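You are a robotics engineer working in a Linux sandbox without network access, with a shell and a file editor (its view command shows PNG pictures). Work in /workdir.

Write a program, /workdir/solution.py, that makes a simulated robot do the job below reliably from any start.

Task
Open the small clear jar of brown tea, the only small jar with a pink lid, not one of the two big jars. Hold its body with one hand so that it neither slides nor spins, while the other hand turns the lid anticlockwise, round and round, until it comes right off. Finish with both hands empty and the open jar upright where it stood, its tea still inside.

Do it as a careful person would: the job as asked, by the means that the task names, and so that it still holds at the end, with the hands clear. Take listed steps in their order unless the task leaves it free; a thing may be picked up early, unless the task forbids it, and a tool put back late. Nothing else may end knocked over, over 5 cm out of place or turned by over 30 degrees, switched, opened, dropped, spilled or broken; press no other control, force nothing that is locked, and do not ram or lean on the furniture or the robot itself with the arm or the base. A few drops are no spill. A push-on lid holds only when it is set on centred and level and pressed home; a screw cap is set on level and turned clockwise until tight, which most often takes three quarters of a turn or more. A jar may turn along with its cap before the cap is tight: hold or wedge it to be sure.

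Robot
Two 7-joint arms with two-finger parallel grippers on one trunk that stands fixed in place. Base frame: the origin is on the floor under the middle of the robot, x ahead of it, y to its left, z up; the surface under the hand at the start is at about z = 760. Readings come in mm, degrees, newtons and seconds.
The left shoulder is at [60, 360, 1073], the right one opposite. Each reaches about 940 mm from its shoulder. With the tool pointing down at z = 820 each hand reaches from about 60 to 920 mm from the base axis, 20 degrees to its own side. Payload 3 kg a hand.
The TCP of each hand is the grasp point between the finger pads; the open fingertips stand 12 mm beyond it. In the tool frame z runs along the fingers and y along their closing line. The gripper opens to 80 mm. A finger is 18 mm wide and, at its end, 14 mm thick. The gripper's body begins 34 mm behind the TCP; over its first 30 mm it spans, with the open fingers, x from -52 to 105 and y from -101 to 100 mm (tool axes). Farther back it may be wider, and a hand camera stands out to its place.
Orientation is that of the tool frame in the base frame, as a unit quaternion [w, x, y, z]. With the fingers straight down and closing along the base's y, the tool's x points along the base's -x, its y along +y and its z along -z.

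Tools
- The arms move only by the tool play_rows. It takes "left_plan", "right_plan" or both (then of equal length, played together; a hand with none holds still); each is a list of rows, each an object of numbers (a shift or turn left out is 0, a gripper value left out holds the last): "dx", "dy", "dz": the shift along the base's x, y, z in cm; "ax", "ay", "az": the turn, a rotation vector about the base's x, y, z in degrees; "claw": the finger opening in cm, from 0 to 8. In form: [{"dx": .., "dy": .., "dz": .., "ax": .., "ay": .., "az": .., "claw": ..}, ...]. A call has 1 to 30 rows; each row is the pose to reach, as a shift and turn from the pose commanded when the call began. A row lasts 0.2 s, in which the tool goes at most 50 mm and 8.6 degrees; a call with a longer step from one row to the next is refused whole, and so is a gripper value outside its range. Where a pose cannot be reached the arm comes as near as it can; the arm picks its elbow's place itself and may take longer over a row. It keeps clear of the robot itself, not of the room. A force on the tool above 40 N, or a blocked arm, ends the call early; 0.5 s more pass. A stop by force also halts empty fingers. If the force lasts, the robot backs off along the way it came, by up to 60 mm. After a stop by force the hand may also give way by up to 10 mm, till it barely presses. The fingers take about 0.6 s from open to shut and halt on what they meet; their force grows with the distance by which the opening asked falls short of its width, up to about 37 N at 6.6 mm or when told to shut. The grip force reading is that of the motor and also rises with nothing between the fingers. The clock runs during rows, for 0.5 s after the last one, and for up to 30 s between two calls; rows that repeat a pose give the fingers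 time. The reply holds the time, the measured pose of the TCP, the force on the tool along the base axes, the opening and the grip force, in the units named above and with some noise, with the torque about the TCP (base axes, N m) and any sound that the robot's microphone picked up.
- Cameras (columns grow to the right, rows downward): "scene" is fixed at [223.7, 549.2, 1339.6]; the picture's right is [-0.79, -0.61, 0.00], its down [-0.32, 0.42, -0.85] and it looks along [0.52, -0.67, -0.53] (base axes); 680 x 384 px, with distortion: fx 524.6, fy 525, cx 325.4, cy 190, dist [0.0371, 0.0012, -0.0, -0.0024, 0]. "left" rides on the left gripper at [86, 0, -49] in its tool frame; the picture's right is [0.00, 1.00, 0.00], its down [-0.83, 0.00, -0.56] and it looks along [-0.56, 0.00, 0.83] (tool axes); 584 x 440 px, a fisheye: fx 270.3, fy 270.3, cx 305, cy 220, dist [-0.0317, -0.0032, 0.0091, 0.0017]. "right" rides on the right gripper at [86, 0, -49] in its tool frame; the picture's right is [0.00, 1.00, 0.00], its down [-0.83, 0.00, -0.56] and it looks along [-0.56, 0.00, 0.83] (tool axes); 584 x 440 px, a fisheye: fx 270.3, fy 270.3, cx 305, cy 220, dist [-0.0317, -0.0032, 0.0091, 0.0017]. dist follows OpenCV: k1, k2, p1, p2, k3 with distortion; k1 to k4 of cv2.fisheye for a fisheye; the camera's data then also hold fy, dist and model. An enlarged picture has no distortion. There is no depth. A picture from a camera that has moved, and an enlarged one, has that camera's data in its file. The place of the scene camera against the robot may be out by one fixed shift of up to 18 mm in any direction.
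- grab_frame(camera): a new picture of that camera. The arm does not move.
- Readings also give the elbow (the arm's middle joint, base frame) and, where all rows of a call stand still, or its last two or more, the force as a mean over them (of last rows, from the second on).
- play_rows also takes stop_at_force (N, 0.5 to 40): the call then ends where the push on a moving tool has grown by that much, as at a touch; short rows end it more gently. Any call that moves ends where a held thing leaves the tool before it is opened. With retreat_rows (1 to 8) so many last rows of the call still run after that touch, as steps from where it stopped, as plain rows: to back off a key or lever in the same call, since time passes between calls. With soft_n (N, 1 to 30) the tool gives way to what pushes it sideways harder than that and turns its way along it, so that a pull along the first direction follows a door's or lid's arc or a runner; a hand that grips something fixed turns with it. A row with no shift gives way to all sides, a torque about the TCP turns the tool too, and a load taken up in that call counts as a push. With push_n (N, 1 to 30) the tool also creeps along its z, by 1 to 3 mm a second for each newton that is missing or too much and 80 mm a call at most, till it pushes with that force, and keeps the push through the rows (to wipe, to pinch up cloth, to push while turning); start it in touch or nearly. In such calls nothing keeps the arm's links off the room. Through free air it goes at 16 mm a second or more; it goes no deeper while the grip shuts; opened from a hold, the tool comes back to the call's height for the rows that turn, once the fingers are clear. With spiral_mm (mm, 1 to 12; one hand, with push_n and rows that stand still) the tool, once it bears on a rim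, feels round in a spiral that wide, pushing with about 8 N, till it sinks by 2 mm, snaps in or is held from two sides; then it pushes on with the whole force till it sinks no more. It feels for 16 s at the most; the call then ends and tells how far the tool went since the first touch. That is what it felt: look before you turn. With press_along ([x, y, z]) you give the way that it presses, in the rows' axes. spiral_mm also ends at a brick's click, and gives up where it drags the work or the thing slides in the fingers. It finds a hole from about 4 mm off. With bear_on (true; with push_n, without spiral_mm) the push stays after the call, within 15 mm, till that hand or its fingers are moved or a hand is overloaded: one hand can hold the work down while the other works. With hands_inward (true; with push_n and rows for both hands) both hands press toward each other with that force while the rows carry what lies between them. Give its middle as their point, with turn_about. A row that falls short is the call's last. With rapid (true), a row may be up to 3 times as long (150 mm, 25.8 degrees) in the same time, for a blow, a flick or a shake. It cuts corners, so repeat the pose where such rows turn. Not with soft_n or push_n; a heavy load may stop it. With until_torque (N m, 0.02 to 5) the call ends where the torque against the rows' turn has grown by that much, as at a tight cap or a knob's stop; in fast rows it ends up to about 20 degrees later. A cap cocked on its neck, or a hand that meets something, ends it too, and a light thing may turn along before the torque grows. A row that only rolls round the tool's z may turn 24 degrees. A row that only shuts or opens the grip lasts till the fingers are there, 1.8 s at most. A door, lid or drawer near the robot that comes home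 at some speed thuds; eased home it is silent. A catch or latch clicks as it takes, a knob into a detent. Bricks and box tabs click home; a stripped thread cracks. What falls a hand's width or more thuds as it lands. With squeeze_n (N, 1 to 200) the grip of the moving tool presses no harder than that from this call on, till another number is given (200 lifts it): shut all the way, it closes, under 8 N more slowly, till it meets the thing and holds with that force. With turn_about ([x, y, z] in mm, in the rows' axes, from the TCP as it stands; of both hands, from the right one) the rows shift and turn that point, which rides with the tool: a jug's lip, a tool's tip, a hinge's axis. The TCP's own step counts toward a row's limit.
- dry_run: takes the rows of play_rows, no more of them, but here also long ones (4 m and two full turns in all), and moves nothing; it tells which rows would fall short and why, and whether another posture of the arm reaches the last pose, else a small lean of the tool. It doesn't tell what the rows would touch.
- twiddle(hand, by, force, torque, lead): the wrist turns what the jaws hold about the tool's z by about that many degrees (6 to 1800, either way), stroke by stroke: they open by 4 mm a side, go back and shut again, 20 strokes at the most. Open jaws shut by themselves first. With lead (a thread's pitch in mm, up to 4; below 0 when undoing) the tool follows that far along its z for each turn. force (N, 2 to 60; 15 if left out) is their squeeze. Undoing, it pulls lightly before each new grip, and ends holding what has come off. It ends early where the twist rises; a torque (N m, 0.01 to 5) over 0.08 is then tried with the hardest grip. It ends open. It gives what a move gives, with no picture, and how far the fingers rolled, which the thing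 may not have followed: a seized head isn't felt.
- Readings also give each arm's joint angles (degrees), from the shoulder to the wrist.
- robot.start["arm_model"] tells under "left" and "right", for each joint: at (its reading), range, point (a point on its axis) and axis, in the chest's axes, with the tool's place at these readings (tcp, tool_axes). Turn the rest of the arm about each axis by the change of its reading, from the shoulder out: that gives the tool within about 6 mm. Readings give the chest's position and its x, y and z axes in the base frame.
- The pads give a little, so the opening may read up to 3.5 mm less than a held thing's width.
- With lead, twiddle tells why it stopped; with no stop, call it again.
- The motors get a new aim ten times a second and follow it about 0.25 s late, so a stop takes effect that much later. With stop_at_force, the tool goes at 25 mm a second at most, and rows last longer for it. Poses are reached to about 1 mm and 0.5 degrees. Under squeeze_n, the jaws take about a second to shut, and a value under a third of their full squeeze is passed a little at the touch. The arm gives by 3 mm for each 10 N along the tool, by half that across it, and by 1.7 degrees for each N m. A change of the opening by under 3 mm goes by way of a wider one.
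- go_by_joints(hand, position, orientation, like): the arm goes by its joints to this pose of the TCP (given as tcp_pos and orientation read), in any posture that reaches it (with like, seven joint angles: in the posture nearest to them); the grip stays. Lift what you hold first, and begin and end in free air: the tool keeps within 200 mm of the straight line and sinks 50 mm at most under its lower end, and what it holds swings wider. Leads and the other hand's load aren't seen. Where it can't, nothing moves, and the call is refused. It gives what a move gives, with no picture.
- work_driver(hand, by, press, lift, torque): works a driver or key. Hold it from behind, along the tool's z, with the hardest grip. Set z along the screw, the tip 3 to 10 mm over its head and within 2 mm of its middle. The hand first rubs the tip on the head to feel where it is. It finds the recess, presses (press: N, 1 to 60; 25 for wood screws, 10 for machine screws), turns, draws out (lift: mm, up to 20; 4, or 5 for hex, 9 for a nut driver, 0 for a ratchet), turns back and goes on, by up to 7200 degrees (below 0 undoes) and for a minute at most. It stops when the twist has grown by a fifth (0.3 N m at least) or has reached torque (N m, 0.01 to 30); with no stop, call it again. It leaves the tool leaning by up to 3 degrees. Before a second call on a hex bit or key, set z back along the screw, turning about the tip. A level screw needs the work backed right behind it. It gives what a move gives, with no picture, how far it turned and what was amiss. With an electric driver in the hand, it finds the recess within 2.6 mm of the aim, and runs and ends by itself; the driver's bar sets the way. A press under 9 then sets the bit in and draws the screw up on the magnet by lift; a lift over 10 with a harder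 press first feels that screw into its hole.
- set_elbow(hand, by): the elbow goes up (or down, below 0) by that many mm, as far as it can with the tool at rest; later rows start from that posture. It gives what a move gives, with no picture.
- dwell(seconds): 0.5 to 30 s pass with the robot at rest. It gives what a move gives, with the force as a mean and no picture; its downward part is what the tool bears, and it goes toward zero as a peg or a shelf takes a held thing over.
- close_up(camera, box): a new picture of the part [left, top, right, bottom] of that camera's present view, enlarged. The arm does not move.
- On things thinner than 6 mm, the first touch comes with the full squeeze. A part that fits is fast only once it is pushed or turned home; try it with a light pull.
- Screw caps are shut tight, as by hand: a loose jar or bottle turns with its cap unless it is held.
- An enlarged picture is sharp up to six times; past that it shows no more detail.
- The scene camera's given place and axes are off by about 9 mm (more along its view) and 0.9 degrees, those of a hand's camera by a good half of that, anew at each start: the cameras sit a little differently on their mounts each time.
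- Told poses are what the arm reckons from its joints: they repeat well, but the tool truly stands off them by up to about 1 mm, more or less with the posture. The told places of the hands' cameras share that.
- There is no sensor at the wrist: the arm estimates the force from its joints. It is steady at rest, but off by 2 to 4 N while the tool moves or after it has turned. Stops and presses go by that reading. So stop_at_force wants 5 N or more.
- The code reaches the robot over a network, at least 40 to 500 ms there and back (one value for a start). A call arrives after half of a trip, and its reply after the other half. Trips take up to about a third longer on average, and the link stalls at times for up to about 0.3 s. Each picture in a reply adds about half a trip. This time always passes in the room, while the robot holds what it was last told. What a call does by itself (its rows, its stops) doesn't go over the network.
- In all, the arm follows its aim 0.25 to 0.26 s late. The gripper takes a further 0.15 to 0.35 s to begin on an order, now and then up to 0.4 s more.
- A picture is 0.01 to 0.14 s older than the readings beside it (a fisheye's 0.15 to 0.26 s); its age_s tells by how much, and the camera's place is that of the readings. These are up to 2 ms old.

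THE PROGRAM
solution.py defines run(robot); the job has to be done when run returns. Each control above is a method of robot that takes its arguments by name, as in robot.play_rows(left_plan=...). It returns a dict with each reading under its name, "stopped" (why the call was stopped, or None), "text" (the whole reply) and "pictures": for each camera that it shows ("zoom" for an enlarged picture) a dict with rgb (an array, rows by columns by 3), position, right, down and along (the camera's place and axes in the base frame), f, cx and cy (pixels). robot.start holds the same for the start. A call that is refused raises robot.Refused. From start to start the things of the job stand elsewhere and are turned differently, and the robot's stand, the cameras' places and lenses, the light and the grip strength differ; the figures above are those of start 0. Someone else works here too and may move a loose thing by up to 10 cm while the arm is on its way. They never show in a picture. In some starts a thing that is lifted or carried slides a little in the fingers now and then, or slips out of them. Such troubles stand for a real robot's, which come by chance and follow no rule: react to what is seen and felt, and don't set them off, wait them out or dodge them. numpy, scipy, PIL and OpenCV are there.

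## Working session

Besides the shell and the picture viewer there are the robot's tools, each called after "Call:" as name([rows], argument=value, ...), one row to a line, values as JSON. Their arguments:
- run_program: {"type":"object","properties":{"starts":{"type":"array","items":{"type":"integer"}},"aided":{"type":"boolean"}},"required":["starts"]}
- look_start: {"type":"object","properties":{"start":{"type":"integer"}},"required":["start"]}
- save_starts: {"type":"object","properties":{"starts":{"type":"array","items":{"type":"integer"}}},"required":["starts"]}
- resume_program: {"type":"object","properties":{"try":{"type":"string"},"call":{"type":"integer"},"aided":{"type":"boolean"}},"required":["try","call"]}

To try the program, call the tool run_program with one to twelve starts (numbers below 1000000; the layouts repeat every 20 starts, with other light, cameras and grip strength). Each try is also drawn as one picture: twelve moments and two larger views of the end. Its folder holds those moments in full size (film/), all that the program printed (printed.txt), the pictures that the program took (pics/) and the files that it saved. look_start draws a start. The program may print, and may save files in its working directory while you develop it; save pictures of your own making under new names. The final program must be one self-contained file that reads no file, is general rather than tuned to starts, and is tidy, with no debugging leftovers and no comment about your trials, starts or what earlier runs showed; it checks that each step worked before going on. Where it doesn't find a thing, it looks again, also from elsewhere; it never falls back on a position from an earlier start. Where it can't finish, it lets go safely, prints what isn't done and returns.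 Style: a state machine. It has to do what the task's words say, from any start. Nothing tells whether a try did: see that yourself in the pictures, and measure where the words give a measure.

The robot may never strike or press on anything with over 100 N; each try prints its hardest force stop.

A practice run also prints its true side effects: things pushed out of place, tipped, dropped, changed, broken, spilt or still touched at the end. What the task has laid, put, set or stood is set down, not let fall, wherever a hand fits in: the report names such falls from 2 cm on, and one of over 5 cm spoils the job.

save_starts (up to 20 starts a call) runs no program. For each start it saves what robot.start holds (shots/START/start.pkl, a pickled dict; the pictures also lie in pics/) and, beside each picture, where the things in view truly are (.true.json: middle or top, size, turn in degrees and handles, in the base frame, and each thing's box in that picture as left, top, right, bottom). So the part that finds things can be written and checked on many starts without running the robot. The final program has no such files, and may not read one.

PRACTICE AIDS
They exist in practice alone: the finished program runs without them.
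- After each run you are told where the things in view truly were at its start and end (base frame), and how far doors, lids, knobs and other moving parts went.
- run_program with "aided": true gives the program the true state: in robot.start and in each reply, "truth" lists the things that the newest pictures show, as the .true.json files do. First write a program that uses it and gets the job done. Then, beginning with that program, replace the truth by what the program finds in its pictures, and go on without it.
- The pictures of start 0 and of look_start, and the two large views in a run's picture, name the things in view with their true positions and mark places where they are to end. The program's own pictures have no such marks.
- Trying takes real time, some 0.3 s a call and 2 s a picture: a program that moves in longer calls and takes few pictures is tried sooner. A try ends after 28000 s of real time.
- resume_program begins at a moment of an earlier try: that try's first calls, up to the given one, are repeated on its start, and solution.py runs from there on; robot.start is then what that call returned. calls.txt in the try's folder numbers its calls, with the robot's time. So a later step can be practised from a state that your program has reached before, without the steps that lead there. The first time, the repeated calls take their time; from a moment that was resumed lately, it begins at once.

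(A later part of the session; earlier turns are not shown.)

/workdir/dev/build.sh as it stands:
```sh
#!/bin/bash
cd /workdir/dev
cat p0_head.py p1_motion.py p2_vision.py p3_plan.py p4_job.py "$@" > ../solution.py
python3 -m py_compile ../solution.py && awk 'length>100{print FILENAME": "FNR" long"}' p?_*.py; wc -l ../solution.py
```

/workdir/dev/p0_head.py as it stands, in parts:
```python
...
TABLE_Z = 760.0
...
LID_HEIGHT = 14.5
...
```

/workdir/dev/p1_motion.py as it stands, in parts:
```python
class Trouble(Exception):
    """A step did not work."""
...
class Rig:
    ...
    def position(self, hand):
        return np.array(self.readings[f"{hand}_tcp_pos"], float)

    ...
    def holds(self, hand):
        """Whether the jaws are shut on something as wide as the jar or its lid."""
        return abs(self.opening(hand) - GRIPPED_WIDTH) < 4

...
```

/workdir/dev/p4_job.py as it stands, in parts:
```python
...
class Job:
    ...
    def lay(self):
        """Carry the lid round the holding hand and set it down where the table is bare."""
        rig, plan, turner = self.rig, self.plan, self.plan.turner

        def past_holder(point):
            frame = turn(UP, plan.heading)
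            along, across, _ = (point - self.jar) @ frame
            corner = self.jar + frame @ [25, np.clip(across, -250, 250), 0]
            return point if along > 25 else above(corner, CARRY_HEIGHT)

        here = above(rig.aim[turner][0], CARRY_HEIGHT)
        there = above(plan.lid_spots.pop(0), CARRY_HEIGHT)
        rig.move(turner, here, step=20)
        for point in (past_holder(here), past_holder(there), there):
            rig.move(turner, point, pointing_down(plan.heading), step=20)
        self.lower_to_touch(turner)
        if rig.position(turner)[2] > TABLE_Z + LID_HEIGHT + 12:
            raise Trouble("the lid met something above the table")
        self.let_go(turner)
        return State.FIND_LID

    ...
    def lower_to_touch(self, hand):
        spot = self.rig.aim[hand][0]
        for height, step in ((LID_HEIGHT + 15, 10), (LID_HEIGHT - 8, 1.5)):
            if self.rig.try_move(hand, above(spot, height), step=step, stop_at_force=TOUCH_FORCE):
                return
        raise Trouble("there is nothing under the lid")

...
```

Call:
run_program(starts=[618030,27191,904412,356773,140254,782935,49616,231897,865358,573079], aided=false)

```text
start 618030: the program ran to its end; ended at 209 s after 106 calls; force stops 0; side effects: none; picture: runs/037_start618030/film.png
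truly, at the start (base frame, mm): filled brown tea jar middle [747.0, 44.0, 812.0], turned 77.0 degrees; dial middle [600.0, -300.0, 808.0], turned to 0.0 degrees (shut 0.0, open 355.0); tongs middle [611.0, 255.0, 775.0], turned -90.0 degrees; kitchen timer middle [600.0, -300.0, 777.0], turned -90.0 degrees; open packing jar middle [825.0, -215.0, 812.0], turned -75.0 degrees; small screw lid middle [760.0, -140.0, 767.0], turned -90.0 degrees; small screw lid middle [747.0, 44.0, 860.0], turned 77.0 degrees; syrup pump middle [1003.0, -130.0, 924.0], slid to -0.0 (shut 0.0, open 13.0); tea scoop middle [845.0, -400.0, 777.0], turned -8.0 degrees; wide funnel middle [940.0, -285.0, 798.0], turned -90.0 degrees
truly, at the end (base frame, mm): filled brown tea jar middle [747.0, 44.0, 812.0], turned 77.0 degrees; small screw lid middle [530.0, 493.0, 767.0], turned -13.0 degrees; leaf crumb middle [800.0, 120.0, 761.0], turned -80.0 degrees; small screw lid middle [760.0, -140.0, 767.0], turned -90.0 degrees; stalk end middle [739.0, 491.0, 761.0], turned -55.0 degrees; scale tare button middle [921.0, 35.0, 777.0], slid to -0.0 (shut 0.0, open 2.0); tongs middle [611.0, 255.0, 775.0], turned -90.0 degrees; leaf crumb middle [752.0, 440.0, 761.0], turned 70.0 degrees; leaf crumb middle [758.0, 570.0, 761.0], turned 10.0 degrees; open packing jar middle [825.0, -215.0, 812.0], turned -75.0 degrees; syrup pump middle [1003.0, -130.0, 924.0], slid to -0.0 (shut 0.0, open 13.0); stalk end middle [740.0, 664.0, 761.0], turned 10.0 degrees; stalk end middle [752.0, 298.0, 761.0], turned 60.0 degrees; leaf crumb middle [772.0, 360.0, 761.0], turned -40.0 degrees; leaf crumb middle [795.0, 625.0, 761.0], turned -70.0 degrees; dial middle [600.0, -300.0, 808.0], turned to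 0.0 degrees (shut 0.0, open 355.0)
truly, parts that move: dial turns from 0 (shut) to 355 (open) degrees: 0 at the start, 0 to 0 on the way, 0 at the end; syrup pump slides from 0 (shut) to 13 (open) mm: -0 at the start, -0 to -0 on the way, -0 at the end; scale tare button slides from 0 (shut) to 2 (open) mm: -0 at the start, -0 to -0 on the way, -0 at the end; scale power button slides from 0 (shut) to 2 (open) mm: -0 at the start, -0 to -0 on the way, -0 at the end
Done: lid taken off, lid on the table, open jar standing.

start 27191: the program ran to its end; ended at 252 s after 106 calls; force stops 0; side effects: none; picture: runs/037_start27191/film.png
truly, at the start (base frame, mm): filled brown tea jar middle [634.0, 139.0, 812.0], turned -79.0 degrees; dial middle [550.0, -200.0, 808.0], turned to 0.0 degrees (shut 0.0, open 355.0); kitchen timer middle [550.0, -200.0, 777.0], turned -90.0 degrees; open packing jar middle [775.0, -115.0, 812.0], turned -75.0 degrees; small screw lid middle [710.0, -40.0, 767.0], turned -90.0 degrees; small screw lid middle [634.0, 139.0, 860.0], turned -79.0 degrees; tea scoop middle [795.0, -300.0, 777.0], turned -8.0 degrees; tongs middle [561.0, 355.0, 775.0], turned -90.0 degrees; wide funnel middle [890.0, -185.0, 798.0], turned -90.0 degrees; syrup pump middle [953.0, -30.0, 924.0], slid to -0.0 (shut 0.0, open 13.0); syrup bottle middle [970.0, -30.0, 826.0], turned -90.0 degrees; small screw lid middle [1015.0, -150.0, 860.0], turned -75.0 degrees; empty capped jar middle [1015.0, -150.0, 812.0], turned -75.0 degrees
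truly, at the end (base frame, mm): filled brown tea jar middle [634.0, 140.0, 812.0], turned -79.0 degrees; small screw lid middle [455.0, 515.0, 767.0], turned -168.0 degrees; tongs middle [561.0, 355.0, 775.0], turned -90.0 degrees; small screw lid middle [710.0, -40.0, 767.0], turned -90.0 degrees; leaf crumb middle [715.0, 320.0, 761.0], turned 30.0 degrees; stalk end middle [689.0, 592.0, 761.0], turned -55.0 degrees; leaf crumb middle [702.0, 540.0, 761.0], turned 70.0 degrees; leaf crumb middle [722.0, 460.0, 761.0], turned -40.0 degrees; stalk end middle [702.0, 398.0, 761.0], turned 60.0 degrees; open packing jar middle [775.0, -115.0, 812.0], turned -75.0 degrees; leaf crumb middle [708.0, 670.0, 761.0], turned 10.0 degrees; syrup pump middle [953.0, -30.0, 924.0], slid to -0.0 (shut 0.0, open 13.0); stalk end middle [690.0, 764.0, 761.0], turned 10.0 degrees
truly, parts that move: dial turns from 0 (shut) to 355 (open) degrees: 0 at the start, 0 to 0 on the way, 0 at the end; syrup pump slides from 0 (shut) to 13 (open) mm: -0 at the start, -0 to -0 on the way, -0 at the end; scale tare button slides from 0 (shut) to 2 (open) mm: -0 at the start, -0 to -0 on the way, -0 at the end; scale power button slides from 0 (shut) to 2 (open) mm: -0 at the start, -0 to -0 on the way, -0 at the end
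Done: lid taken off, lid on the table, open jar standing.

start 904412: the program ran to its end; ended at 222 s after 106 calls; force stops 0; side effects: none; picture: runs/037_start904412/film.png
truly, at the start (base frame, mm): filled brown tea jar middle [624.0, 121.0, 812.0], turned 159.0 degrees; tongs middle [511.0, 305.0, 775.0], turned -90.0 degrees; dial middle [500.0, -250.0, 808.0], turned to 0.0 degrees (shut 0.0, open 355.0); small screw lid middle [624.0, 121.0, 860.0], turned 159.0 degrees; kitchen timer middle [500.0, -250.0, 777.0], turned -90.0 degrees; small screw lid middle [660.0, -90.0, 767.0], turned -90.0 degrees; open packing jar middle [725.0, -165.0, 812.0], turned -75.0 degrees; syrup pump middle [903.0, -80.0, 924.0], slid to -0.0 (shut 0.0, open 13.0); stalk tray middle [866.0, 315.0, 782.0], turned -90.0 degrees; wide funnel middle [840.0, -235.0, 798.0], turned -90.0 degrees; tea scoop middle [745.0, -350.0, 777.0], turned -8.0 degrees
truly, at the end (base frame, mm): filled brown tea jar middle [624.0, 120.0, 812.0], turned 159.0 degrees; small screw lid middle [459.0, 549.0, 767.0], turned 69.0 degrees; leaf crumb middle [700.0, 170.0, 761.0], turned -80.0 degrees; stalk end middle [639.0, 542.0, 761.0], turned -55.0 degrees; tongs middle [511.0, 305.0, 775.0], turned -90.0 degrees; leaf crumb middle [652.0, 490.0, 761.0], turned 70.0 degrees; small screw lid middle [660.0, -90.0, 767.0], turned -90.0 degrees; leaf crumb middle [658.0, 620.0, 761.0], turned 10.0 degrees; stalk end middle [640.0, 714.0, 761.0], turned 10.0 degrees; leaf crumb middle [672.0, 410.0, 761.0], turned -40.0 degrees; stalk end middle [652.0, 348.0, 761.0], turned 60.0 degrees; leaf crumb middle [695.0, 675.0, 761.0], turned -70.0 degrees; open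 packing jar middle [725.0, -165.0, 812.0], turned -75.0 degrees; syrup pump middle [903.0, -80.0, 924.0], slid to -0.0 (shut 0.0, open 13.0); dial middle [500.0, -250.0, 808.0], turned to 0.0 degrees (shut 0.0, open 355.0); filter bag pack middle [931.0, 112.0, 797.0]
truly, parts that move: dial turns from 0 (shut) to 355 (open) degrees: 0 at the start, 0 to 0 on the way, 0 at the end; syrup pump slides from 0 (shut) to 13 (open) mm: -0 at the start, -0 to -0 on the way, -0 at the end; scale tare button slides from 0 (shut) to 2 (open) mm: -0 at the start, -0 to -0 on the way, -0 at the end; scale power button slides from 0 (shut) to 2 (open) mm: -0 at the start, -0 to -0 on the way, -0 at the end
Done: lid taken off, lid on the table, open jar standing.

start 356773: the program ran to its end; ended at 218 s after 105 calls; force stops 0; side effects: none; picture: runs/037_start356773/film.png
truly, at the start (base frame, mm): filled brown tea jar middle [431.0, 94.0, 812.0], turned -130.0 degrees; open packing jar middle [775.0, -215.0, 812.0], turned -75.0 degrees; small screw lid middle [710.0, -140.0, 767.0], turned -90.0 degrees; dial middle [550.0, -300.0, 808.0], turned to 0.0 degrees (shut 0.0, open 355.0); kitchen timer middle [550.0, -300.0, 777.0], turned -90.0 degrees; syrup pump middle [953.0, -130.0, 924.0], slid to -0.0 (shut 0.0, open 13.0); small screw lid middle [431.0, 94.0, 860.0], turned -130.0 degrees; tongs middle [561.0, 255.0, 775.0], turned -90.0 degrees; wide funnel middle [890.0, -285.0, 798.0], turned -90.0 degrees; tea scoop middle [795.0, -400.0, 777.0], turned -8.0 degrees; syrup bottle middle [970.0, -130.0, 826.0], turned -90.0 degrees; stalk end middle [702.0, 298.0, 761.0], turned 60.0 degrees; small screw lid middle [1015.0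, -250.0, 860.0], turned -75.0 degrees; empty capped jar middle [1015.0, -250.0, 812.0], turned -75.0 degrees; stalk end middle [689.0, 492.0, 761.0], turned -55.0 degrees; kitchen scale middle [959.0, 50.0, 770.0], turned -90.0 degrees
truly, at the end (base frame, mm): filled brown tea jar middle [432.0, 91.0, 812.0], turned -132.0 degrees; small screw lid middle [581.0, 19.0, 767.0], turned 139.0 degrees; small screw lid middle [710.0, -140.0, 767.0], turned -90.0 degrees; leaf crumb middle [750.0, 120.0, 761.0], turned -80.0 degrees; tongs middle [561.0, 255.0, 775.0], turned -90.0 degrees; open packing jar middle [775.0, -215.0, 812.0], turned -75.0 degrees; dial middle [550.0, -300.0, 808.0], turned to 0.0 degrees (shut 0.0, open 355.0); syrup pump middle [953.0, -130.0, 924.0], slid to -0.0 (shut 0.0, open 13.0); stalk end middle [702.0, 298.0, 761.0], turned 60.0 degrees; kitchen timer middle [550.0, -300.0, 777.0], turned -90.0 degrees
truly, parts that move: dial turns from 0 (shut) to 355 (open) degrees: 0 at the start, 0 to 0 on the way, 0 at the end; syrup pump slides from 0 (shut) to 13 (open) mm: -0 at the start, -0 to -0 on the way, -0 at the end
Done: lid taken off, lid on the table, open jar standing.

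start 140254: the program ran to its end; ended at 229 s after 106 calls; force stops 0; side effects: none; picture: runs/037_start140254/film.png
truly, at the start (base frame, mm): filled brown tea jar middle [570.0, 23.0, 812.0], turned 30.0 degrees; dial middle [550.0, -200.0, 808.0], turned to 0.0 degrees (shut 0.0, open 355.0); kitchen timer middle [550.0, -200.0, 777.0], turned -90.0 degrees; tongs middle [561.0, 355.0, 775.0], turned -90.0 degrees; small screw lid middle [570.0, 23.0, 860.0], turned 30.0 degrees; open packing jar middle [775.0, -115.0, 812.0], turned -75.0 degrees; small screw lid middle [710.0, -40.0, 767.0], turned -90.0 degrees; tea scoop middle [795.0, -300.0, 777.0], turned -8.0 degrees; scale tare button middle [871.0, 135.0, 777.0], slid to -0.0 (shut 0.0, open 2.0); scale power button middle [893.0, 135.0, 777.0], slid to -0.0 (shut 0.0, open 2.0); stalk tray middle [916.0, 364.0, 782.0], turned -90.0 degrees
truly, at the end (base frame, mm): filled brown tea jar middle [571.0, 22.0, 812.0], turned 29.0 degrees; small screw lid middle [497.0, -412.0, 767.0], turned -61.0 degrees; dial middle [550.0, -200.0, 808.0], turned to 0.0 degrees (shut 0.0, open 355.0); kitchen timer middle [550.0, -200.0, 777.0], turned -90.0 degrees; small screw lid middle [710.0, -40.0, 767.0], turned -90.0 degrees; open packing jar middle [775.0, -115.0, 812.0], turned -75.0 degrees; batch card middle [735.0, -550.0, 761.0], turned -87.0 degrees; tea scoop middle [795.0, -300.0, 777.0], turned -8.0 degrees; tongs middle [561.0, 355.0, 775.0], turned -90.0 degrees
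truly, parts that move: dial turns from 0 (shut) to 355 (open) degrees: 0 at the start, 0 to 0 on the way, 0 at the end; scale tare button slides from 0 (shut) to 2 (open) mm: -0 at the start, -0 to -0 on the way, -0 at the end; scale power button slides from 0 (shut) to 2 (open) mm: -0 at the start, -0 to -0 on the way, -0 at the end; syrup pump slides from 0 (shut) to 13 (open) mm: -0 at the start, -0 to -0 on the way, -0 at the end
Done: lid taken off, lid on the table, open jar standing.

start 782935: the program ran to its end; ended at 225 s after 106 calls; force stops 0; side effects: none; picture: runs/037_start782935/film.png
truly, at the start (base frame, mm): filled brown tea jar middle [676.0, 43.0, 812.0], turned 136.0 degrees; tongs middle [561.0, 305.0, 775.0], turned -90.0 degrees; small screw lid middle [676.0, 43.0, 860.0], turned 136.0 degrees; dial middle [550.0, -250.0, 808.0], turned to 0.0 degrees (shut 0.0, open 355.0); open packing jar middle [775.0, -165.0, 812.0], turned -75.0 degrees; kitchen timer middle [550.0, -250.0, 777.0], turned -90.0 degrees; small screw lid middle [710.0, -90.0, 767.0], turned -90.0 degrees; syrup pump middle [953.0, -80.0, 924.0], slid to -0.0 (shut 0.0, open 13.0); tea scoop middle [795.0, -350.0, 777.0], turned -8.0 degrees; wide funnel middle [890.0, -235.0, 798.0], turned -90.0 degrees; scale tare button middle [871.0, 85.0, 777.0], slid to -0.0 (shut 0.0, open 2.0); stalk end middle [689.0, 541.0, 761.0], turned -55.0 degrees; stalk tray middle [916.0, 314.0, 782.0], turned -90.0 degrees; scale power button middle [893.0, 85.0, 777.0], slid to -0.0 (shut 0.0, open 2.0); syrup bottle middle [970.0, -80.0, 826.0], turned -90.0 degrees; small screw lid middle [1015.0, -200.0, 860.0], turned -75.0 degrees
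truly, at the end (base frame, mm): filled brown tea jar middle [676.0, 43.0, 812.0], turned 136.0 degrees; small screw lid middle [554.0, 552.0, 767.0], turned 46.0 degrees; stalk end middle [689.0, 541.0, 761.0], turned -55.0 degrees; small screw lid middle [710.0, -90.0, 767.0], turned -90.0 degrees; leaf crumb middle [702.0, 490.0, 761.0], turned 70.0 degrees; leaf crumb middle [708.0, 620.0, 761.0], turned 10.0 degrees; leaf crumb middle [750.0, 170.0, 761.0], turned -80.0 degrees; stalk end middle [690.0, 714.0, 761.0], turned 10.0 degrees; tongs middle [561.0, 305.0, 775.0], turned -90.0 degrees; leaf crumb middle [722.0, 410.0, 761.0], turned -40.0 degrees; open packing jar middle [775.0, -165.0, 812.0], turned -75.0 degrees; leaf crumb middle [745.0, 675.0, 761.0], turned -70.0 degrees; leaf crumb middle [715.0, 270.0, 761.0], turned 30.0 degrees; scale tare button middle [871.0, 85.0, 777.0], slid to -0.0 (shut 0.0, open 2.0); stalk end middle [702.0, 348.0, 761.0], turned 60.0 degrees; syrup pump middle [953.0, -80.0, 924.0], slid to -0.0 (shut 0.0, open 13.0)
truly, parts that move: dial turns from 0 (shut) to 355 (open) degrees: 0 at the start, 0 to 0 on the way, 0 at the end; syrup pump slides from 0 (shut) to 13 (open) mm: -0 at the start, -0 to -0 on the way, -0 at the end; scale tare button slides from 0 (shut) to 2 (open) mm: -0 at the start, -0 to -0 on the way, -0 at the end; scale power button slides from 0 (shut) to 2 (open) mm: -0 at the start, -0 to -0 on the way, -0 at the end
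Done: lid taken off, lid on the table, open jar standing.

start 49616: the program ran to its end; ended at 224 s after 105 calls; force stops 0; side effects: none; picture: runs/037_start49616/film.png
truly, at the start (base frame, mm): filled brown tea jar middle [453.0, 0.0, 812.0], turned 51.0 degrees; small screw lid middle [453.0, 0.0, 860.0], turned 51.0 degrees; dial middle [500.0, -200.0, 808.0], turned to 0.0 degrees (shut 0.0, open 355.0); kitchen timer middle [500.0, -200.0, 777.0], turned -90.0 degrees; tongs middle [511.0, 355.0, 775.0], turned -90.0 degrees; open packing jar middle [725.0, -115.0, 812.0], turned -75.0 degrees; tea scoop middle [745.0, -300.0, 777.0], turned -8.0 degrees; small screw lid middle [660.0, -40.0, 767.0], turned -90.0 degrees; wide funnel middle [840.0, -185.0, 798.0], turned -90.0 degrees; syrup pump middle [903.0, -30.0, 924.0], slid to -0.0 (shut 0.0, open 13.0); stalk tray middle [866.0, 364.0, 782.0], turned -90.0 degrees; filter bag pack middle [931.0, 162.0, 797.0]; weighing tub middle [933.0, 162.0, 803.0], turned -92.0 degrees
truly, at the end (base frame, mm): filled brown tea jar middle [453.0, -2.0, 812.0], turned 50.0 degrees; small screw lid middle [589.0, 105.0, 767.0], turned -39.0 degrees; small screw lid middle [660.0, -40.0, 767.0], turned -90.0 degrees; dial middle [500.0, -200.0, 808.0], turned to 0.0 degrees (shut 0.0, open 355.0); kitchen timer middle [500.0, -200.0, 777.0], turned -90.0 degrees; open packing jar middle [725.0, -115.0, 812.0], turned -75.0 degrees; scale tare button middle [821.0, 135.0, 777.0], slid to -0.0 (shut 0.0, open 2.0); syrup pump middle [903.0, -30.0, 924.0], slid to -0.0 (shut 0.0, open 13.0); scale power button middle [843.0, 135.0, 777.0], slid to -0.0 (shut 0.0, open 2.0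); tongs middle [511.0, 355.0, 775.0], turned -90.0 degrees; syrup bottle middle [920.0, -30.0, 826.0], turned -90.0 degrees; filter bag pack middle [931.0, 162.0, 797.0]; weighing tub middle [933.0, 162.0, 803.0], turned -92.0 degrees; kitchen scale middle [909.0, 150.0, 770.0], turned -90.0 degrees
truly, parts that move: dial turns from 0 (shut) to 355 (open) degrees: 0 at the start, 0 to 0 on the way, 0 at the end; syrup pump slides from 0 (shut) to 13 (open) mm: -0 at the start, -0 to -0 on the way, -0 at the end; scale tare button slides from 0 (shut) to 2 (open) mm: -0 at the start, -0 to -0 on the way, -0 at the end; scale power button slides from 0 (shut) to 2 (open) mm: -0 at the start, -0 to -0 on the way, -0 at the end
Done: lid taken off, lid on the table, open jar standing.

start 231897: the program ran to its end; ended at 236 s after 105 calls; force stops 0; side effects: none; picture: runs/037_start231897/film.png
truly, at the start (base frame, mm): filled brown tea jar middle [579.0, 1.0, 812.0], turned 178.0 degrees; dial middle [600.0, -300.0, 808.0], turned to 0.0 degrees (shut 0.0, open 355.0); kitchen timer middle [600.0, -300.0, 777.0], turned -90.0 degrees; small screw lid middle [579.0, 1.0, 860.0], turned 178.0 degrees; open packing jar middle [825.0, -215.0, 812.0], turned -75.0 degrees; small screw lid middle [760.0, -140.0, 767.0], turned -90.0 degrees; tongs middle [611.0, 255.0, 775.0], turned -90.0 degrees; tea scoop middle [845.0, -400.0, 777.0], turned -8.0 degrees; wide funnel middle [940.0, -285.0, 798.0], turned -90.0 degrees; syrup pump middle [1003.0, -130.0, 924.0], slid to -0.0 (shut 0.0, open 13.0); syrup bottle middle [1020.0, -130.0, 826.0], turned -90.0 degrees
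truly, at the end (base frame, mm): filled brown tea jar middle [579.0, 1.0, 812.0], turned 178.0 degrees; small screw lid middle [715.0, 30.0, 767.0], turned 77.0 degrees; small screw lid middle [760.0, -140.0, 767.0], turned -90.0 degrees; scale tare button middle [921.0, 35.0, 777.0], slid to -0.0 (shut 0.0, open 2.0); syrup pump middle [1003.0, -130.0, 924.0], slid to -0.0 (shut 0.0, open 13.0); scale power button middle [943.0, 35.0, 777.0], slid to -0.0 (shut 0.0, open 2.0); open packing jar middle [825.0, -215.0, 812.0], turned -75.0 degrees; tongs middle [611.0, 255.0, 775.0], turned -90.0 degrees; dial middle [600.0, -300.0, 808.0], turned to 0.0 degrees (shut 0.0, open 355.0); stalk end middle [752.0, 298.0, 761.0], turned 60.0 degrees; filter bag pack middle [1031.0, 62.0, 797.0]; weighing tub middle [1033.0, 62.0, 803.0], turned -92.0 degrees; kitchen scale middle [1009.0, 50.0, 770.0], turned -90.0 degrees; kitchen timer middle [600.0, -300.0, 777.0], turned -90.0 degrees; syrup bottle middle [1020.0, -130.0, 826.0], turned -90.0 degrees; stalk tray middle [966.0, 264.0, 782.0], turned -90.0 degrees
truly, parts that move: dial turns from 0 (shut) to 355 (open) degrees: 0 at the start, 0 to 0 on the way, 0 at the end; syrup pump slides from 0 (shut) to 13 (open) mm: -0 at the start, -0 to -0 on the way, -0 at the end; scale tare button slides from 0 (shut) to 2 (open) mm: -0 at the start, -0 to -0 on the way, -0 at the end; scale power button slides from 0 (shut) to 2 (open) mm: -0 at the start, -0 to -0 on the way, -0 at the end
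Done: lid taken off, lid on the table, open jar standing.

start 865358: the program ran to its end; ended at 228 s after 102 calls; force stops 0; side effects: none; picture: runs/037_start865358/film.png
truly, at the start (base frame, mm): filled brown tea jar middle [453.0, -158.0, 812.0], turned 17.0 degrees; syrup pump middle [903.0, -80.0, 924.0], slid to -0.0 (shut 0.0, open 13.0); dial middle [500.0, -250.0, 808.0], turned to 0.0 degrees (shut 0.0, open 355.0); small screw lid middle [660.0, -90.0, 767.0], turned -90.0 degrees; open packing jar middle [725.0, -165.0, 812.0], turned -75.0 degrees; small screw lid middle [453.0, -158.0, 860.0], turned 17.0 degrees; kitchen timer middle [500.0, -250.0, 777.0], turned -90.0 degrees; syrup bottle middle [920.0, -80.0, 826.0], turned -90.0 degrees; filter bag pack middle [931.0, 112.0, 797.0]; weighing tub middle [933.0, 112.0, 803.0], turned -92.0 degrees; wide funnel middle [840.0, -235.0, 798.0], turned -90.0 degrees; kitchen scale middle [909.0, 100.0, 770.0], turned -90.0 degrees; small screw lid middle [965.0, -200.0, 860.0], turned -75.0 degrees; tea scoop middle [745.0, -350.0, 777.0], turned -8.0 degrees; batch card middle [685.0, -600.0, 761.0], turned -87.0 degrees
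truly, at the end (base frame, mm): filled brown tea jar middle [453.0, -158.0, 812.0], turned 17.0 degrees; small screw lid middle [594.0, 60.0, 767.0], turned -75.0 degrees; dial middle [500.0, -250.0, 808.0], turned to 0.0 degrees (shut 0.0, open 355.0); kitchen timer middle [500.0, -250.0, 777.0], turned -90.0 degrees; small screw lid middle [660.0, -90.0, 767.0], turned -90.0 degrees; open packing jar middle [725.0, -165.0, 812.0], turned -75.0 degrees; scale tare button middle [821.0, 85.0, 777.0], slid to -0.0 (shut 0.0, open 2.0); syrup pump middle [903.0, -80.0, 924.0], slid to -0.0 (shut 0.0, open 13.0); scale power button middle [843.0, 85.0, 777.0], slid to -0.0 (shut 0.0, open 2.0); tongs middle [511.0, 305.0, 775.0], turned -90.0 degrees; syrup bottle middle [920.0, -80.0, 826.0], turned -90.0 degrees; filter bag pack middle [931.0, 112.0, 797.0]; weighing tub middle [933.0, 112.0, 803.0], turned -92.0 degrees; kitchen scale middle [909.0, 100.0, 770.0], turned -90.0 degrees
truly, parts that move: syrup pump slides from 0 (shut) to 13 (open) mm: -0 at the start, -0 to -0 on the way, -0 at the end; dial turns from 0 (shut) to 355 (open) degrees: 0 at the start, 0 to 0 on the way, 0 at the end; scale tare button slides from 0 (shut) to 2 (open) mm: -0 at the start, -0 to -0 on the way, -0 at the end; scale power button slides from 0 (shut) to 2 (open) mm: -0 at the start, -0 to -0 on the way, -0 at the end
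LAY: the lid met something above the table
Done: lid taken off, lid on the table, open jar standing.

start 573079: the program ran to its end; ended at 208 s after 105 calls; force stops 0; side effects: none; picture: runs/037_start573079/film.png
truly, at the start (base frame, mm): filled brown tea jar middle [531.0, 7.0, 812.0], turned -175.0 degrees; dial middle [550.0, -250.0, 808.0], turned to 0.0 degrees (shut 0.0, open 355.0); kitchen timer middle [550.0, -250.0, 777.0], turned -90.0 degrees; small screw lid middle [531.0, 7.0, 860.0], turned -175.0 degrees; open packing jar middle [775.0, -165.0, 812.0], turned -75.0 degrees; small screw lid middle [710.0, -90.0, 767.0], turned -90.0 degrees; tea scoop middle [795.0, -350.0, 777.0], turned -8.0 degrees; tongs middle [561.0, 305.0, 775.0], turned -90.0 degrees; wide funnel middle [890.0, -235.0, 798.0], turned -90.0 degrees; syrup pump middle [953.0, -80.0, 924.0], slid to -0.0 (shut 0.0, open 13.0); small screw lid middle [1015.0, -200.0, 860.0], turned -75.0 degrees; batch card middle [735.0, -600.0, 761.0], turned -87.0 degrees; syrup bottle middle [970.0, -80.0, 826.0], turned -90.0 degrees
truly, at the end (base frame, mm): filled brown tea jar middle [531.0, 7.0, 812.0], turned -175.0 degrees; small screw lid middle [674.0, 62.0, 767.0], turned 94.0 degrees; small screw lid middle [710.0, -90.0, 767.0], turned -90.0 degrees; scale tare button middle [871.0, 85.0, 777.0], slid to -0.0 (shut 0.0, open 2.0); syrup pump middle [953.0, -80.0, 924.0], slid to -0.0 (shut 0.0, open 13.0); scale power button middle [893.0, 85.0, 777.0], slid to -0.0 (shut 0.0, open 2.0); open packing jar middle [775.0, -165.0, 812.0], turned -75.0 degrees; dial middle [550.0, -250.0, 808.0], turned to 0.0 degrees (shut 0.0, open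 355.0); kitchen timer middle [550.0, -250.0, 777.0], turned -90.0 degrees; tongs middle [561.0, 305.0, 775.0], turned -90.0 degrees; filter bag pack middle [981.0, 112.0, 797.0]; weighing tub middle [983.0, 112.0, 803.0], turned -92.0 degrees; syrup bottle middle [970.0, -80.0, 826.0], turned -90.0 degrees; kitchen scale middle [959.0, 100.0, 770.0], turned -90.0 degrees; stalk end middle [702.0, 348.0, 761.0], turned 60.0 degrees; stalk tray middle [916.0, 314.0, 782.0], turned -90.0 degrees
truly, parts that move: dial turns from 0 (shut) to 355 (open) degrees: 0 at the start, 0 to 0 on the way, 0 at the end; syrup pump slides from 0 (shut) to 13 (open) mm: -0 at the start, -0 to -0 on the way, -0 at the end; scale tare button slides from 0 (shut) to 2 (open) mm: -0 at the start, -0 to -0 on the way, -0 at the end; scale power button slides from 0 (shut) to 2 (open) mm: -0 at the start, -0 to -0 on the way, -0 at the end
Done: lid taken off, lid on the table, open jar standing.
```

```bash
cd /workdir/runs/037_start865358 && ls . pics film && cut -c1-260 calls.txt | sed -n 40,110p
```

```text
.:
calls.txt
film
film.png
pics
printed.txt
solution.py

film:
00_0s.png
01_19s.png
02_34s.png
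03_59s.png
04_75s.png
05_94s.png
06_106s.png
07_127s.png
08_145s.png
09_176s.png
10_200s.png
11_228s.png

pics:
000_left.json
000_left.png
000_right.json
000_right.png
000_scene.json
000_scene.png
006_left.json
006_left.png
007_right.json
007_right.png
011_right.json
011_right.png
014_right.json
014_right.png
017_right.json
017_right.png
019_right.json
019_right.png
024_left.json
024_left.png
026_left.json
026_left.png
029_left.json
029_left.png
031_left.json
031_left.png
037_left.json
037_left.png
040_left.json
040_left.png
042_left.json
042_left.png
045_left.json
045_left.png
051_right.json
051_right.png
102_right.json
102_right.png
104_left.json
104_left.png
105_right.json
105_right.png
125_left.json
125_left.png
40 99.0 s play_rows
41 100.9 s play_rows
42 103.1 s play_rows
43 105.0 s play_rows
44 106.4 s play_rows
45 110.5 s play_rows
46 112.4 s play_rows
47 113.7 s play_rows
48 115.2 s play_rows
49 117.8 s play_rows
50 120.0 s play_rows
51 123.8 s play_rows
52 125.7 s play_rows
53 126.9 s play_rows
54 128.7 s play_rows
55 131.3 s play_rows
56 133.5 s play_rows
57 137.2 s play_rows
58 139.1 s play_rows
59 140.4 s play_rows
60 141.9 s play_rows
61 144.6 s play_rows
62 146.6 s play_rows
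63 150.4 s play_rows
64 152.2 s play_rows
65 153.6 s play_rows
66 155.2 s play_rows
67 157.9 s play_rows
68 160.2 s play_rows
69 163.9 s play_rows
70 165.8 s play_rows
71 169.9 s play_rows
72 171.8 s play_rows
73 175.7 s play_rows
74 177.1 s play_rows
75 181.8 s play_rows
76 183.8 s play_rows
77 188.1 s play_rows
78 188.5 s grab_frame
79 191.8 s play_rows
80 192.2 s grab_frame
81 192.8 s grab_frame
82 194.5 s play_rows
83 196.2 s play_rows
84 197.9 s play_rows
85 199.6 s play_rows
86 201.3 s play_rows
87 203.1 s play_rows
88 204.7 s play_rows
89 206.4 s play_rows
90 208.1 s play_rows
91 209.8 s play_rows
92 211.5 s play_rows
93 213.2 s play_rows
94 214.9 s play_rows
95 216.6 s play_rows
96 218.2 s play_rows
97 219.9 s play_rows
98 221.6 s play_rows
99 222.0 s grab_frame
100 223.5 s play_rows
101 224.8 s play_rows
102 228.1 s play_rows
```

View /workdir/runs/037_start865358/film.png

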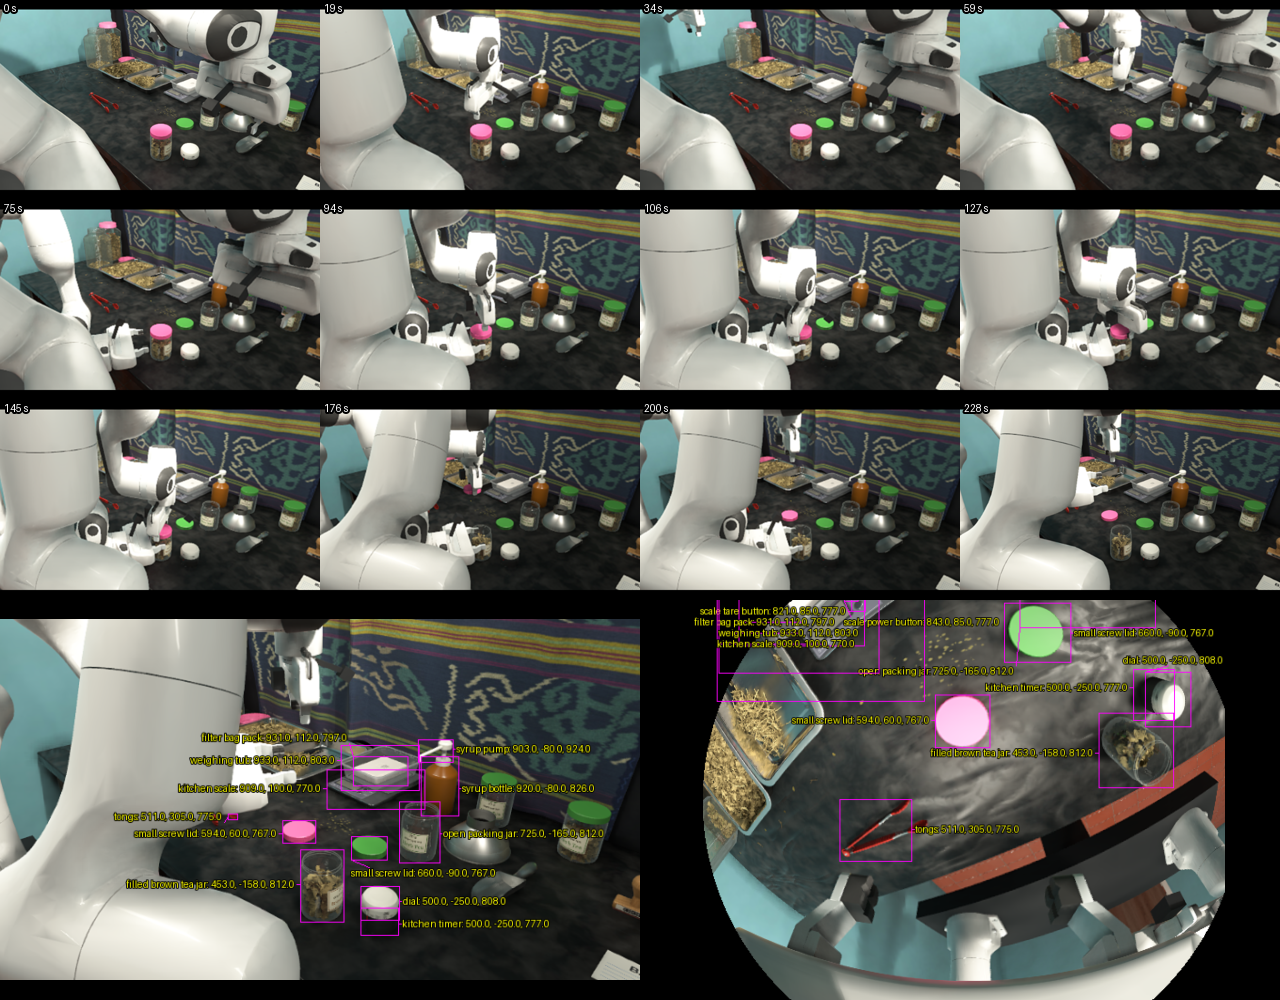

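```bash
cd /workdir && cp solution.py dev/final_037.py && cat > solution.py <<'E'
def run(robot):
    print(robot.start["stopped"])
    print(robot.start["text"][:1500])
    r = robot.grab_frame(camera="right")
    print([t for t in r.get("truth", []) if "lid" in str(t)][:3])
E
```

```text
(no output)
```

Call:
resume_program(try="037_start865358", call=75, aided=true)

```text
start 865358: the program ran to its end; ended at 182 s after 1 calls; force stops 0; side effects: pack is still touched; picture: runs/038_start865358/film.png
truly, at the start (base frame, mm): filled brown tea jar middle [453.0, -158.0, 812.0], turned 17.0 degrees; syrup pump middle [903.0, -80.0, 924.0], slid to -0.0 (shut 0.0, open 13.0); dial middle [500.0, -250.0, 808.0], turned to 0.0 degrees (shut 0.0, open 355.0); small screw lid middle [660.0, -90.0, 767.0], turned -90.0 degrees; open packing jar middle [725.0, -165.0, 812.0], turned -75.0 degrees; small screw lid middle [453.0, -158.0, 860.0], turned 17.0 degrees; kitchen timer middle [500.0, -250.0, 777.0], turned -90.0 degrees; syrup bottle middle [920.0, -80.0, 826.0], turned -90.0 degrees; filter bag pack middle [931.0, 112.0, 797.0]; weighing tub middle [933.0, 112.0, 803.0], turned -92.0 degrees; wide funnel middle [840.0, -235.0, 798.0], turned -90.0 degrees; kitchen scale middle [909.0, 100.0, 770.0], turned -90.0 degrees; small screw lid middle [965.0, -200.0, 860.0], turned -75.0 degrees; tea scoop middle [745.0, -350.0, 777.0], turned -8.0 degrees; batch card middle [685.0, -600.0, 761.0], turned -87.0 degrees
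truly, at the end (base frame, mm): filled brown tea jar middle [453.0, -158.0, 813.0], turned 17.0 degrees; small screw lid middle [594.0, 60.0, 767.0], turned -75.0 degrees; dial middle [500.0, -250.0, 808.0], turned to 0.0 degrees (shut 0.0, open 355.0); kitchen timer middle [500.0, -250.0, 777.0], turned -90.0 degrees; small screw lid middle [660.0, -90.0, 767.0], turned -90.0 degrees; leaf crumb middle [700.0, 170.0, 761.0], turned -80.0 degrees; open packing jar middle [725.0, -165.0, 812.0], turned -75.0 degrees; tongs middle [511.0, 305.0, 775.0], turned -90.0 degrees; stalk end middle [652.0, 348.0, 761.0], turned 60.0 degrees; kitchen scale middle [909.0, 100.0, 770.0], turned -90.0 degrees; filter bag pack middle [931.0, 112.0, 797.0]; weighing tub middle [933.0, 112.0, 803.0], turned -92.0 degrees; syrup pump middle [903.0, -80.0, 924.0], slid to -0.0 (shut 0.0, open 13.0); syrup bottle middle [920.0, -80.0, 826.0], turned -90.0 degrees; tea scoop middle [745.0, -350.0, 777.0], turned -8.0 degrees; leaf crumb middle [672.0, 410.0, 761.0], turned -40.0 degrees
truly, parts that move: syrup pump slides from 0 (shut) to 13 (open) mm: -0 at the start, -0 to -0 on the way, -0 at the end; dial turns from 0 (shut) to 355 (open) degrees: 0 at the start, 0 to 0 on the way, 0 at the end
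stopped in row 11 (right hand): the held thing left the tool; the commanded pose is now the measured one
time_s: 181.8
left_tcp_pos: [446.8, -154.5, 832.9]
left_orientation: [0.185, 0.67, -0.18, 0.696]
left_ft_force: [0.3, 1.0, -1.3]
left_torque: [0.02, -0.2, -0.13]
left_gripper_width: 73.3
left_finger_force: 38.7
left_joint angles: [58.8, 40.5, 3.1, 124.1, -148.4, 79.9, -9.8]
left_elbow: [195.0, 128.7, 1260.0]
right_tcp_pos: [594.3, 54.0, 821.5]
right_orientation: [0.0, 0.965, -0.26, -0.001]
right_ft_force: [-0.1, 0.9, -1.0]
right_torque: [0.01, 0.03, -0.1]
right_gripper_width: 0.0
right_finger_force: 30.2
right_joint angles: [29.1, 41.4, 9.7, 96.9, -9.4, 42.6, -106.4]
right_elbow: [288.9, -216.1, 1255.9]
right joints allow a turn about the tool's z of: [210.0, -120.0]
chest position: [0.3, -0.0, 1073.0]
chest axes: [[1.0, 0.0, -0.0002], [0.0, 1.0, 0.0], [0.0002, 0.0, 1.0]]
stopped in row 11 (right hand): the held thing left the tool; the commanded pose is now the measured one
[{'name': 'small screw lid', 'centre': [594.0, 60.0, 767.0], 'size': [76.0, 76.0, 14.0], 'yaw': -75.0, 'tilt': 0, 'foot_top_z': [760.0, 774.0]}, {'name': 'small screw lid', 'centre': [660.0, -90.0, 767.0], 'size': [76.0, 76.0, 14.0], 'yaw': -90.0, 'tilt': 0, 'foot_top_z': [760.0, 774.0]}, {'name': 'syrup pump', 'centre': [903.0, -80.0, 924.0], 'handles': [[920.0, -80.0, 936.0]], 'moves': 'slides', 'axis': [0.0, 0.0, -1.0], 'now': -0.0, 'shut_open': [0.0, 13.0]}]
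```

```bash
cd /workdir/dev && python3 - <<'E'
s=open('p4_job.py').read()
old='''        self.lower_to_touch(turner)
        if rig.position(turner)[2] > TABLE_Z + LID_HEIGHT + 12:
'''
new='''        self.lower_to_touch(turner)
        if not rig.holds(turner):
            raise Trouble("the lid has left the fingers")
        if rig.position(turner)[2] > TABLE_Z + LID_HEIGHT + 12:
'''
assert old in s
open('p4_job.py','w').write(s.replace(old,new))
E
./build.sh; cat f2.py f3.py | head -120
```

```text
1042 ../solution.py

# ---- fault injection
_seen = []
def _first(tag):
    if tag in _seen:
        return False
    _seen.append(tag)
    return True
_case = []
def _is(self, x):
    if not _case:
        _case.append(self.jar[0])
    return abs(_case[0] - x) < 4
_lay, _approach, _hold, _unscrew, _lower = Job.lay, Job.approach, Job.hold, Job.unscrew, Job.lower_to_touch
def f_lay(self):
    if _is(self, 579) and _first('drop'):
        rig, plan, h = self.rig, self.plan, self.plan.turner
        rig.move(h, rig.aim[h][0] + 8 * plan.ahead, pointing_down(plan.heading))
        rig.jaws(h, 80); rig.jaws(h, 0)
        raise Trouble('injected drop')
    return _lay(self)
def f_approach(self):
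    if _is(self, 552) and _first('push'):
        rig, h = self.rig, self.plan.turner
        self.park(self.plan.holder)
        rig.move(h, above(self.jar, 200), pointing_down(180))
        rig.feel(h, above(self.jar, 100))
        rig.jaws(h, 0)
        rig.move(h, above(self.jar, 104), step=2)
        there = self.jar + [-40, -60, 0]
        rig.move(h, above(there, 104), step=10)
        rig.move(h, above(there, 100), step=1)
        self.let_go(h)
        self.rise(h)
        print('MOVED to', there)
    s = _approach(self)
    if _is(self, 595) and _first('late'):
        raise Trouble('injected late')
    return s
def f_hold(self):
    s = _hold(self)
    if _is(self, 669) and _first('hold'):
        raise Trouble('injected hold')
    return s
def f_unscrew(self):
    if _is(self, 431):
        self.rig.jaws(self.plan.turner, 0)
        raise Trouble('injected always')
    return _unscrew(self)
def f_lower(self, hand):
    if _is(self, 498) and _first('spot'):
        self.rig.move(hand, above(self.rig.aim[hand][0], 50))
        return
    _lower(self, hand)
Job.lay, Job.approach, Job.hold, Job.unscrew, Job.lower_to_touch = f_lay, f_approach, f_hold, f_unscrew, f_lower

# ---- carry the jar to a new place first
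_LAY = {0:((694,131),(0,0)),1:((425,-150),(-50,-50)),2:((738,42),(50,0)),3:((552,-40),(0,50)),4:((595,13),(50,0)),
5:((388,-35),(-50,0)),6:((509,-194),(50,-50)),7:((498,176),(50,0)),8:((669,14),(0,-50)),9:((643,222),(0,0)),
10:((747,44),(50,-50)),11:((634,139),(0,50)),12:((624,121),(-50,0)),13:((431,94),(0,-50)),14:((570,23),(0,50)),
15:((676,43),(0,0)),16:((453,0),(-50,50)),17:((579,1),(50,-50)),18:((453,-158),(-50,0)),19:((531,7),(0,0))}
_TO = {1:(679,213),3:(576,-139),5:(607,-121),6:(642,249),8:(672,-197),14:(640,112),16:(427,170),18:(663,-188),19:(644,139),11:(707,130),17:(671,207),12:(640,130)}
def run(robot):
    job = Job(robot); rig = job.rig; job.eyes={k:Eye(rig,k) for k in SIDE}
    T = robot.start['truth']; T = T['things'] if isinstance(T, dict) and 'things' in T else T
    if isinstance(T, dict): T = sum(T.values(), [])
    jar = np.array([t['centre'] for t in T if t['name'] == 'filled brown tea jar'][0])
    n = min(_LAY, key=lambda k: distance(jar, np.array(_LAY[k][0])))
    there = np.array(_TO[n], float) + _LAY[n][1]
    h = 'left' if jar[1] + there[1] > 0 else 'right'
    for hand in SIDE: rig.move(hand, above(rig.position(hand), LOOK_HEIGHT))
    job.park(OTHER[h])
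    rig.move(h, above(jar, 300), pointing_down(180))
    rig.move(h, above(jar, 130))
    rig.feel(h, above(jar, 100))
    rig.jaws(h, 0)
    rig.move(h, above(jar, 230), step=10)
    rig.move(h, above(there, 230), step=15)
    rig.move(h, above(there, 110), step=10)
    rig.move(h, above(there, 100), step=1)
    job.let_go(h); job.rise(h)
    print('MOVED to', there)
    job.run()
```

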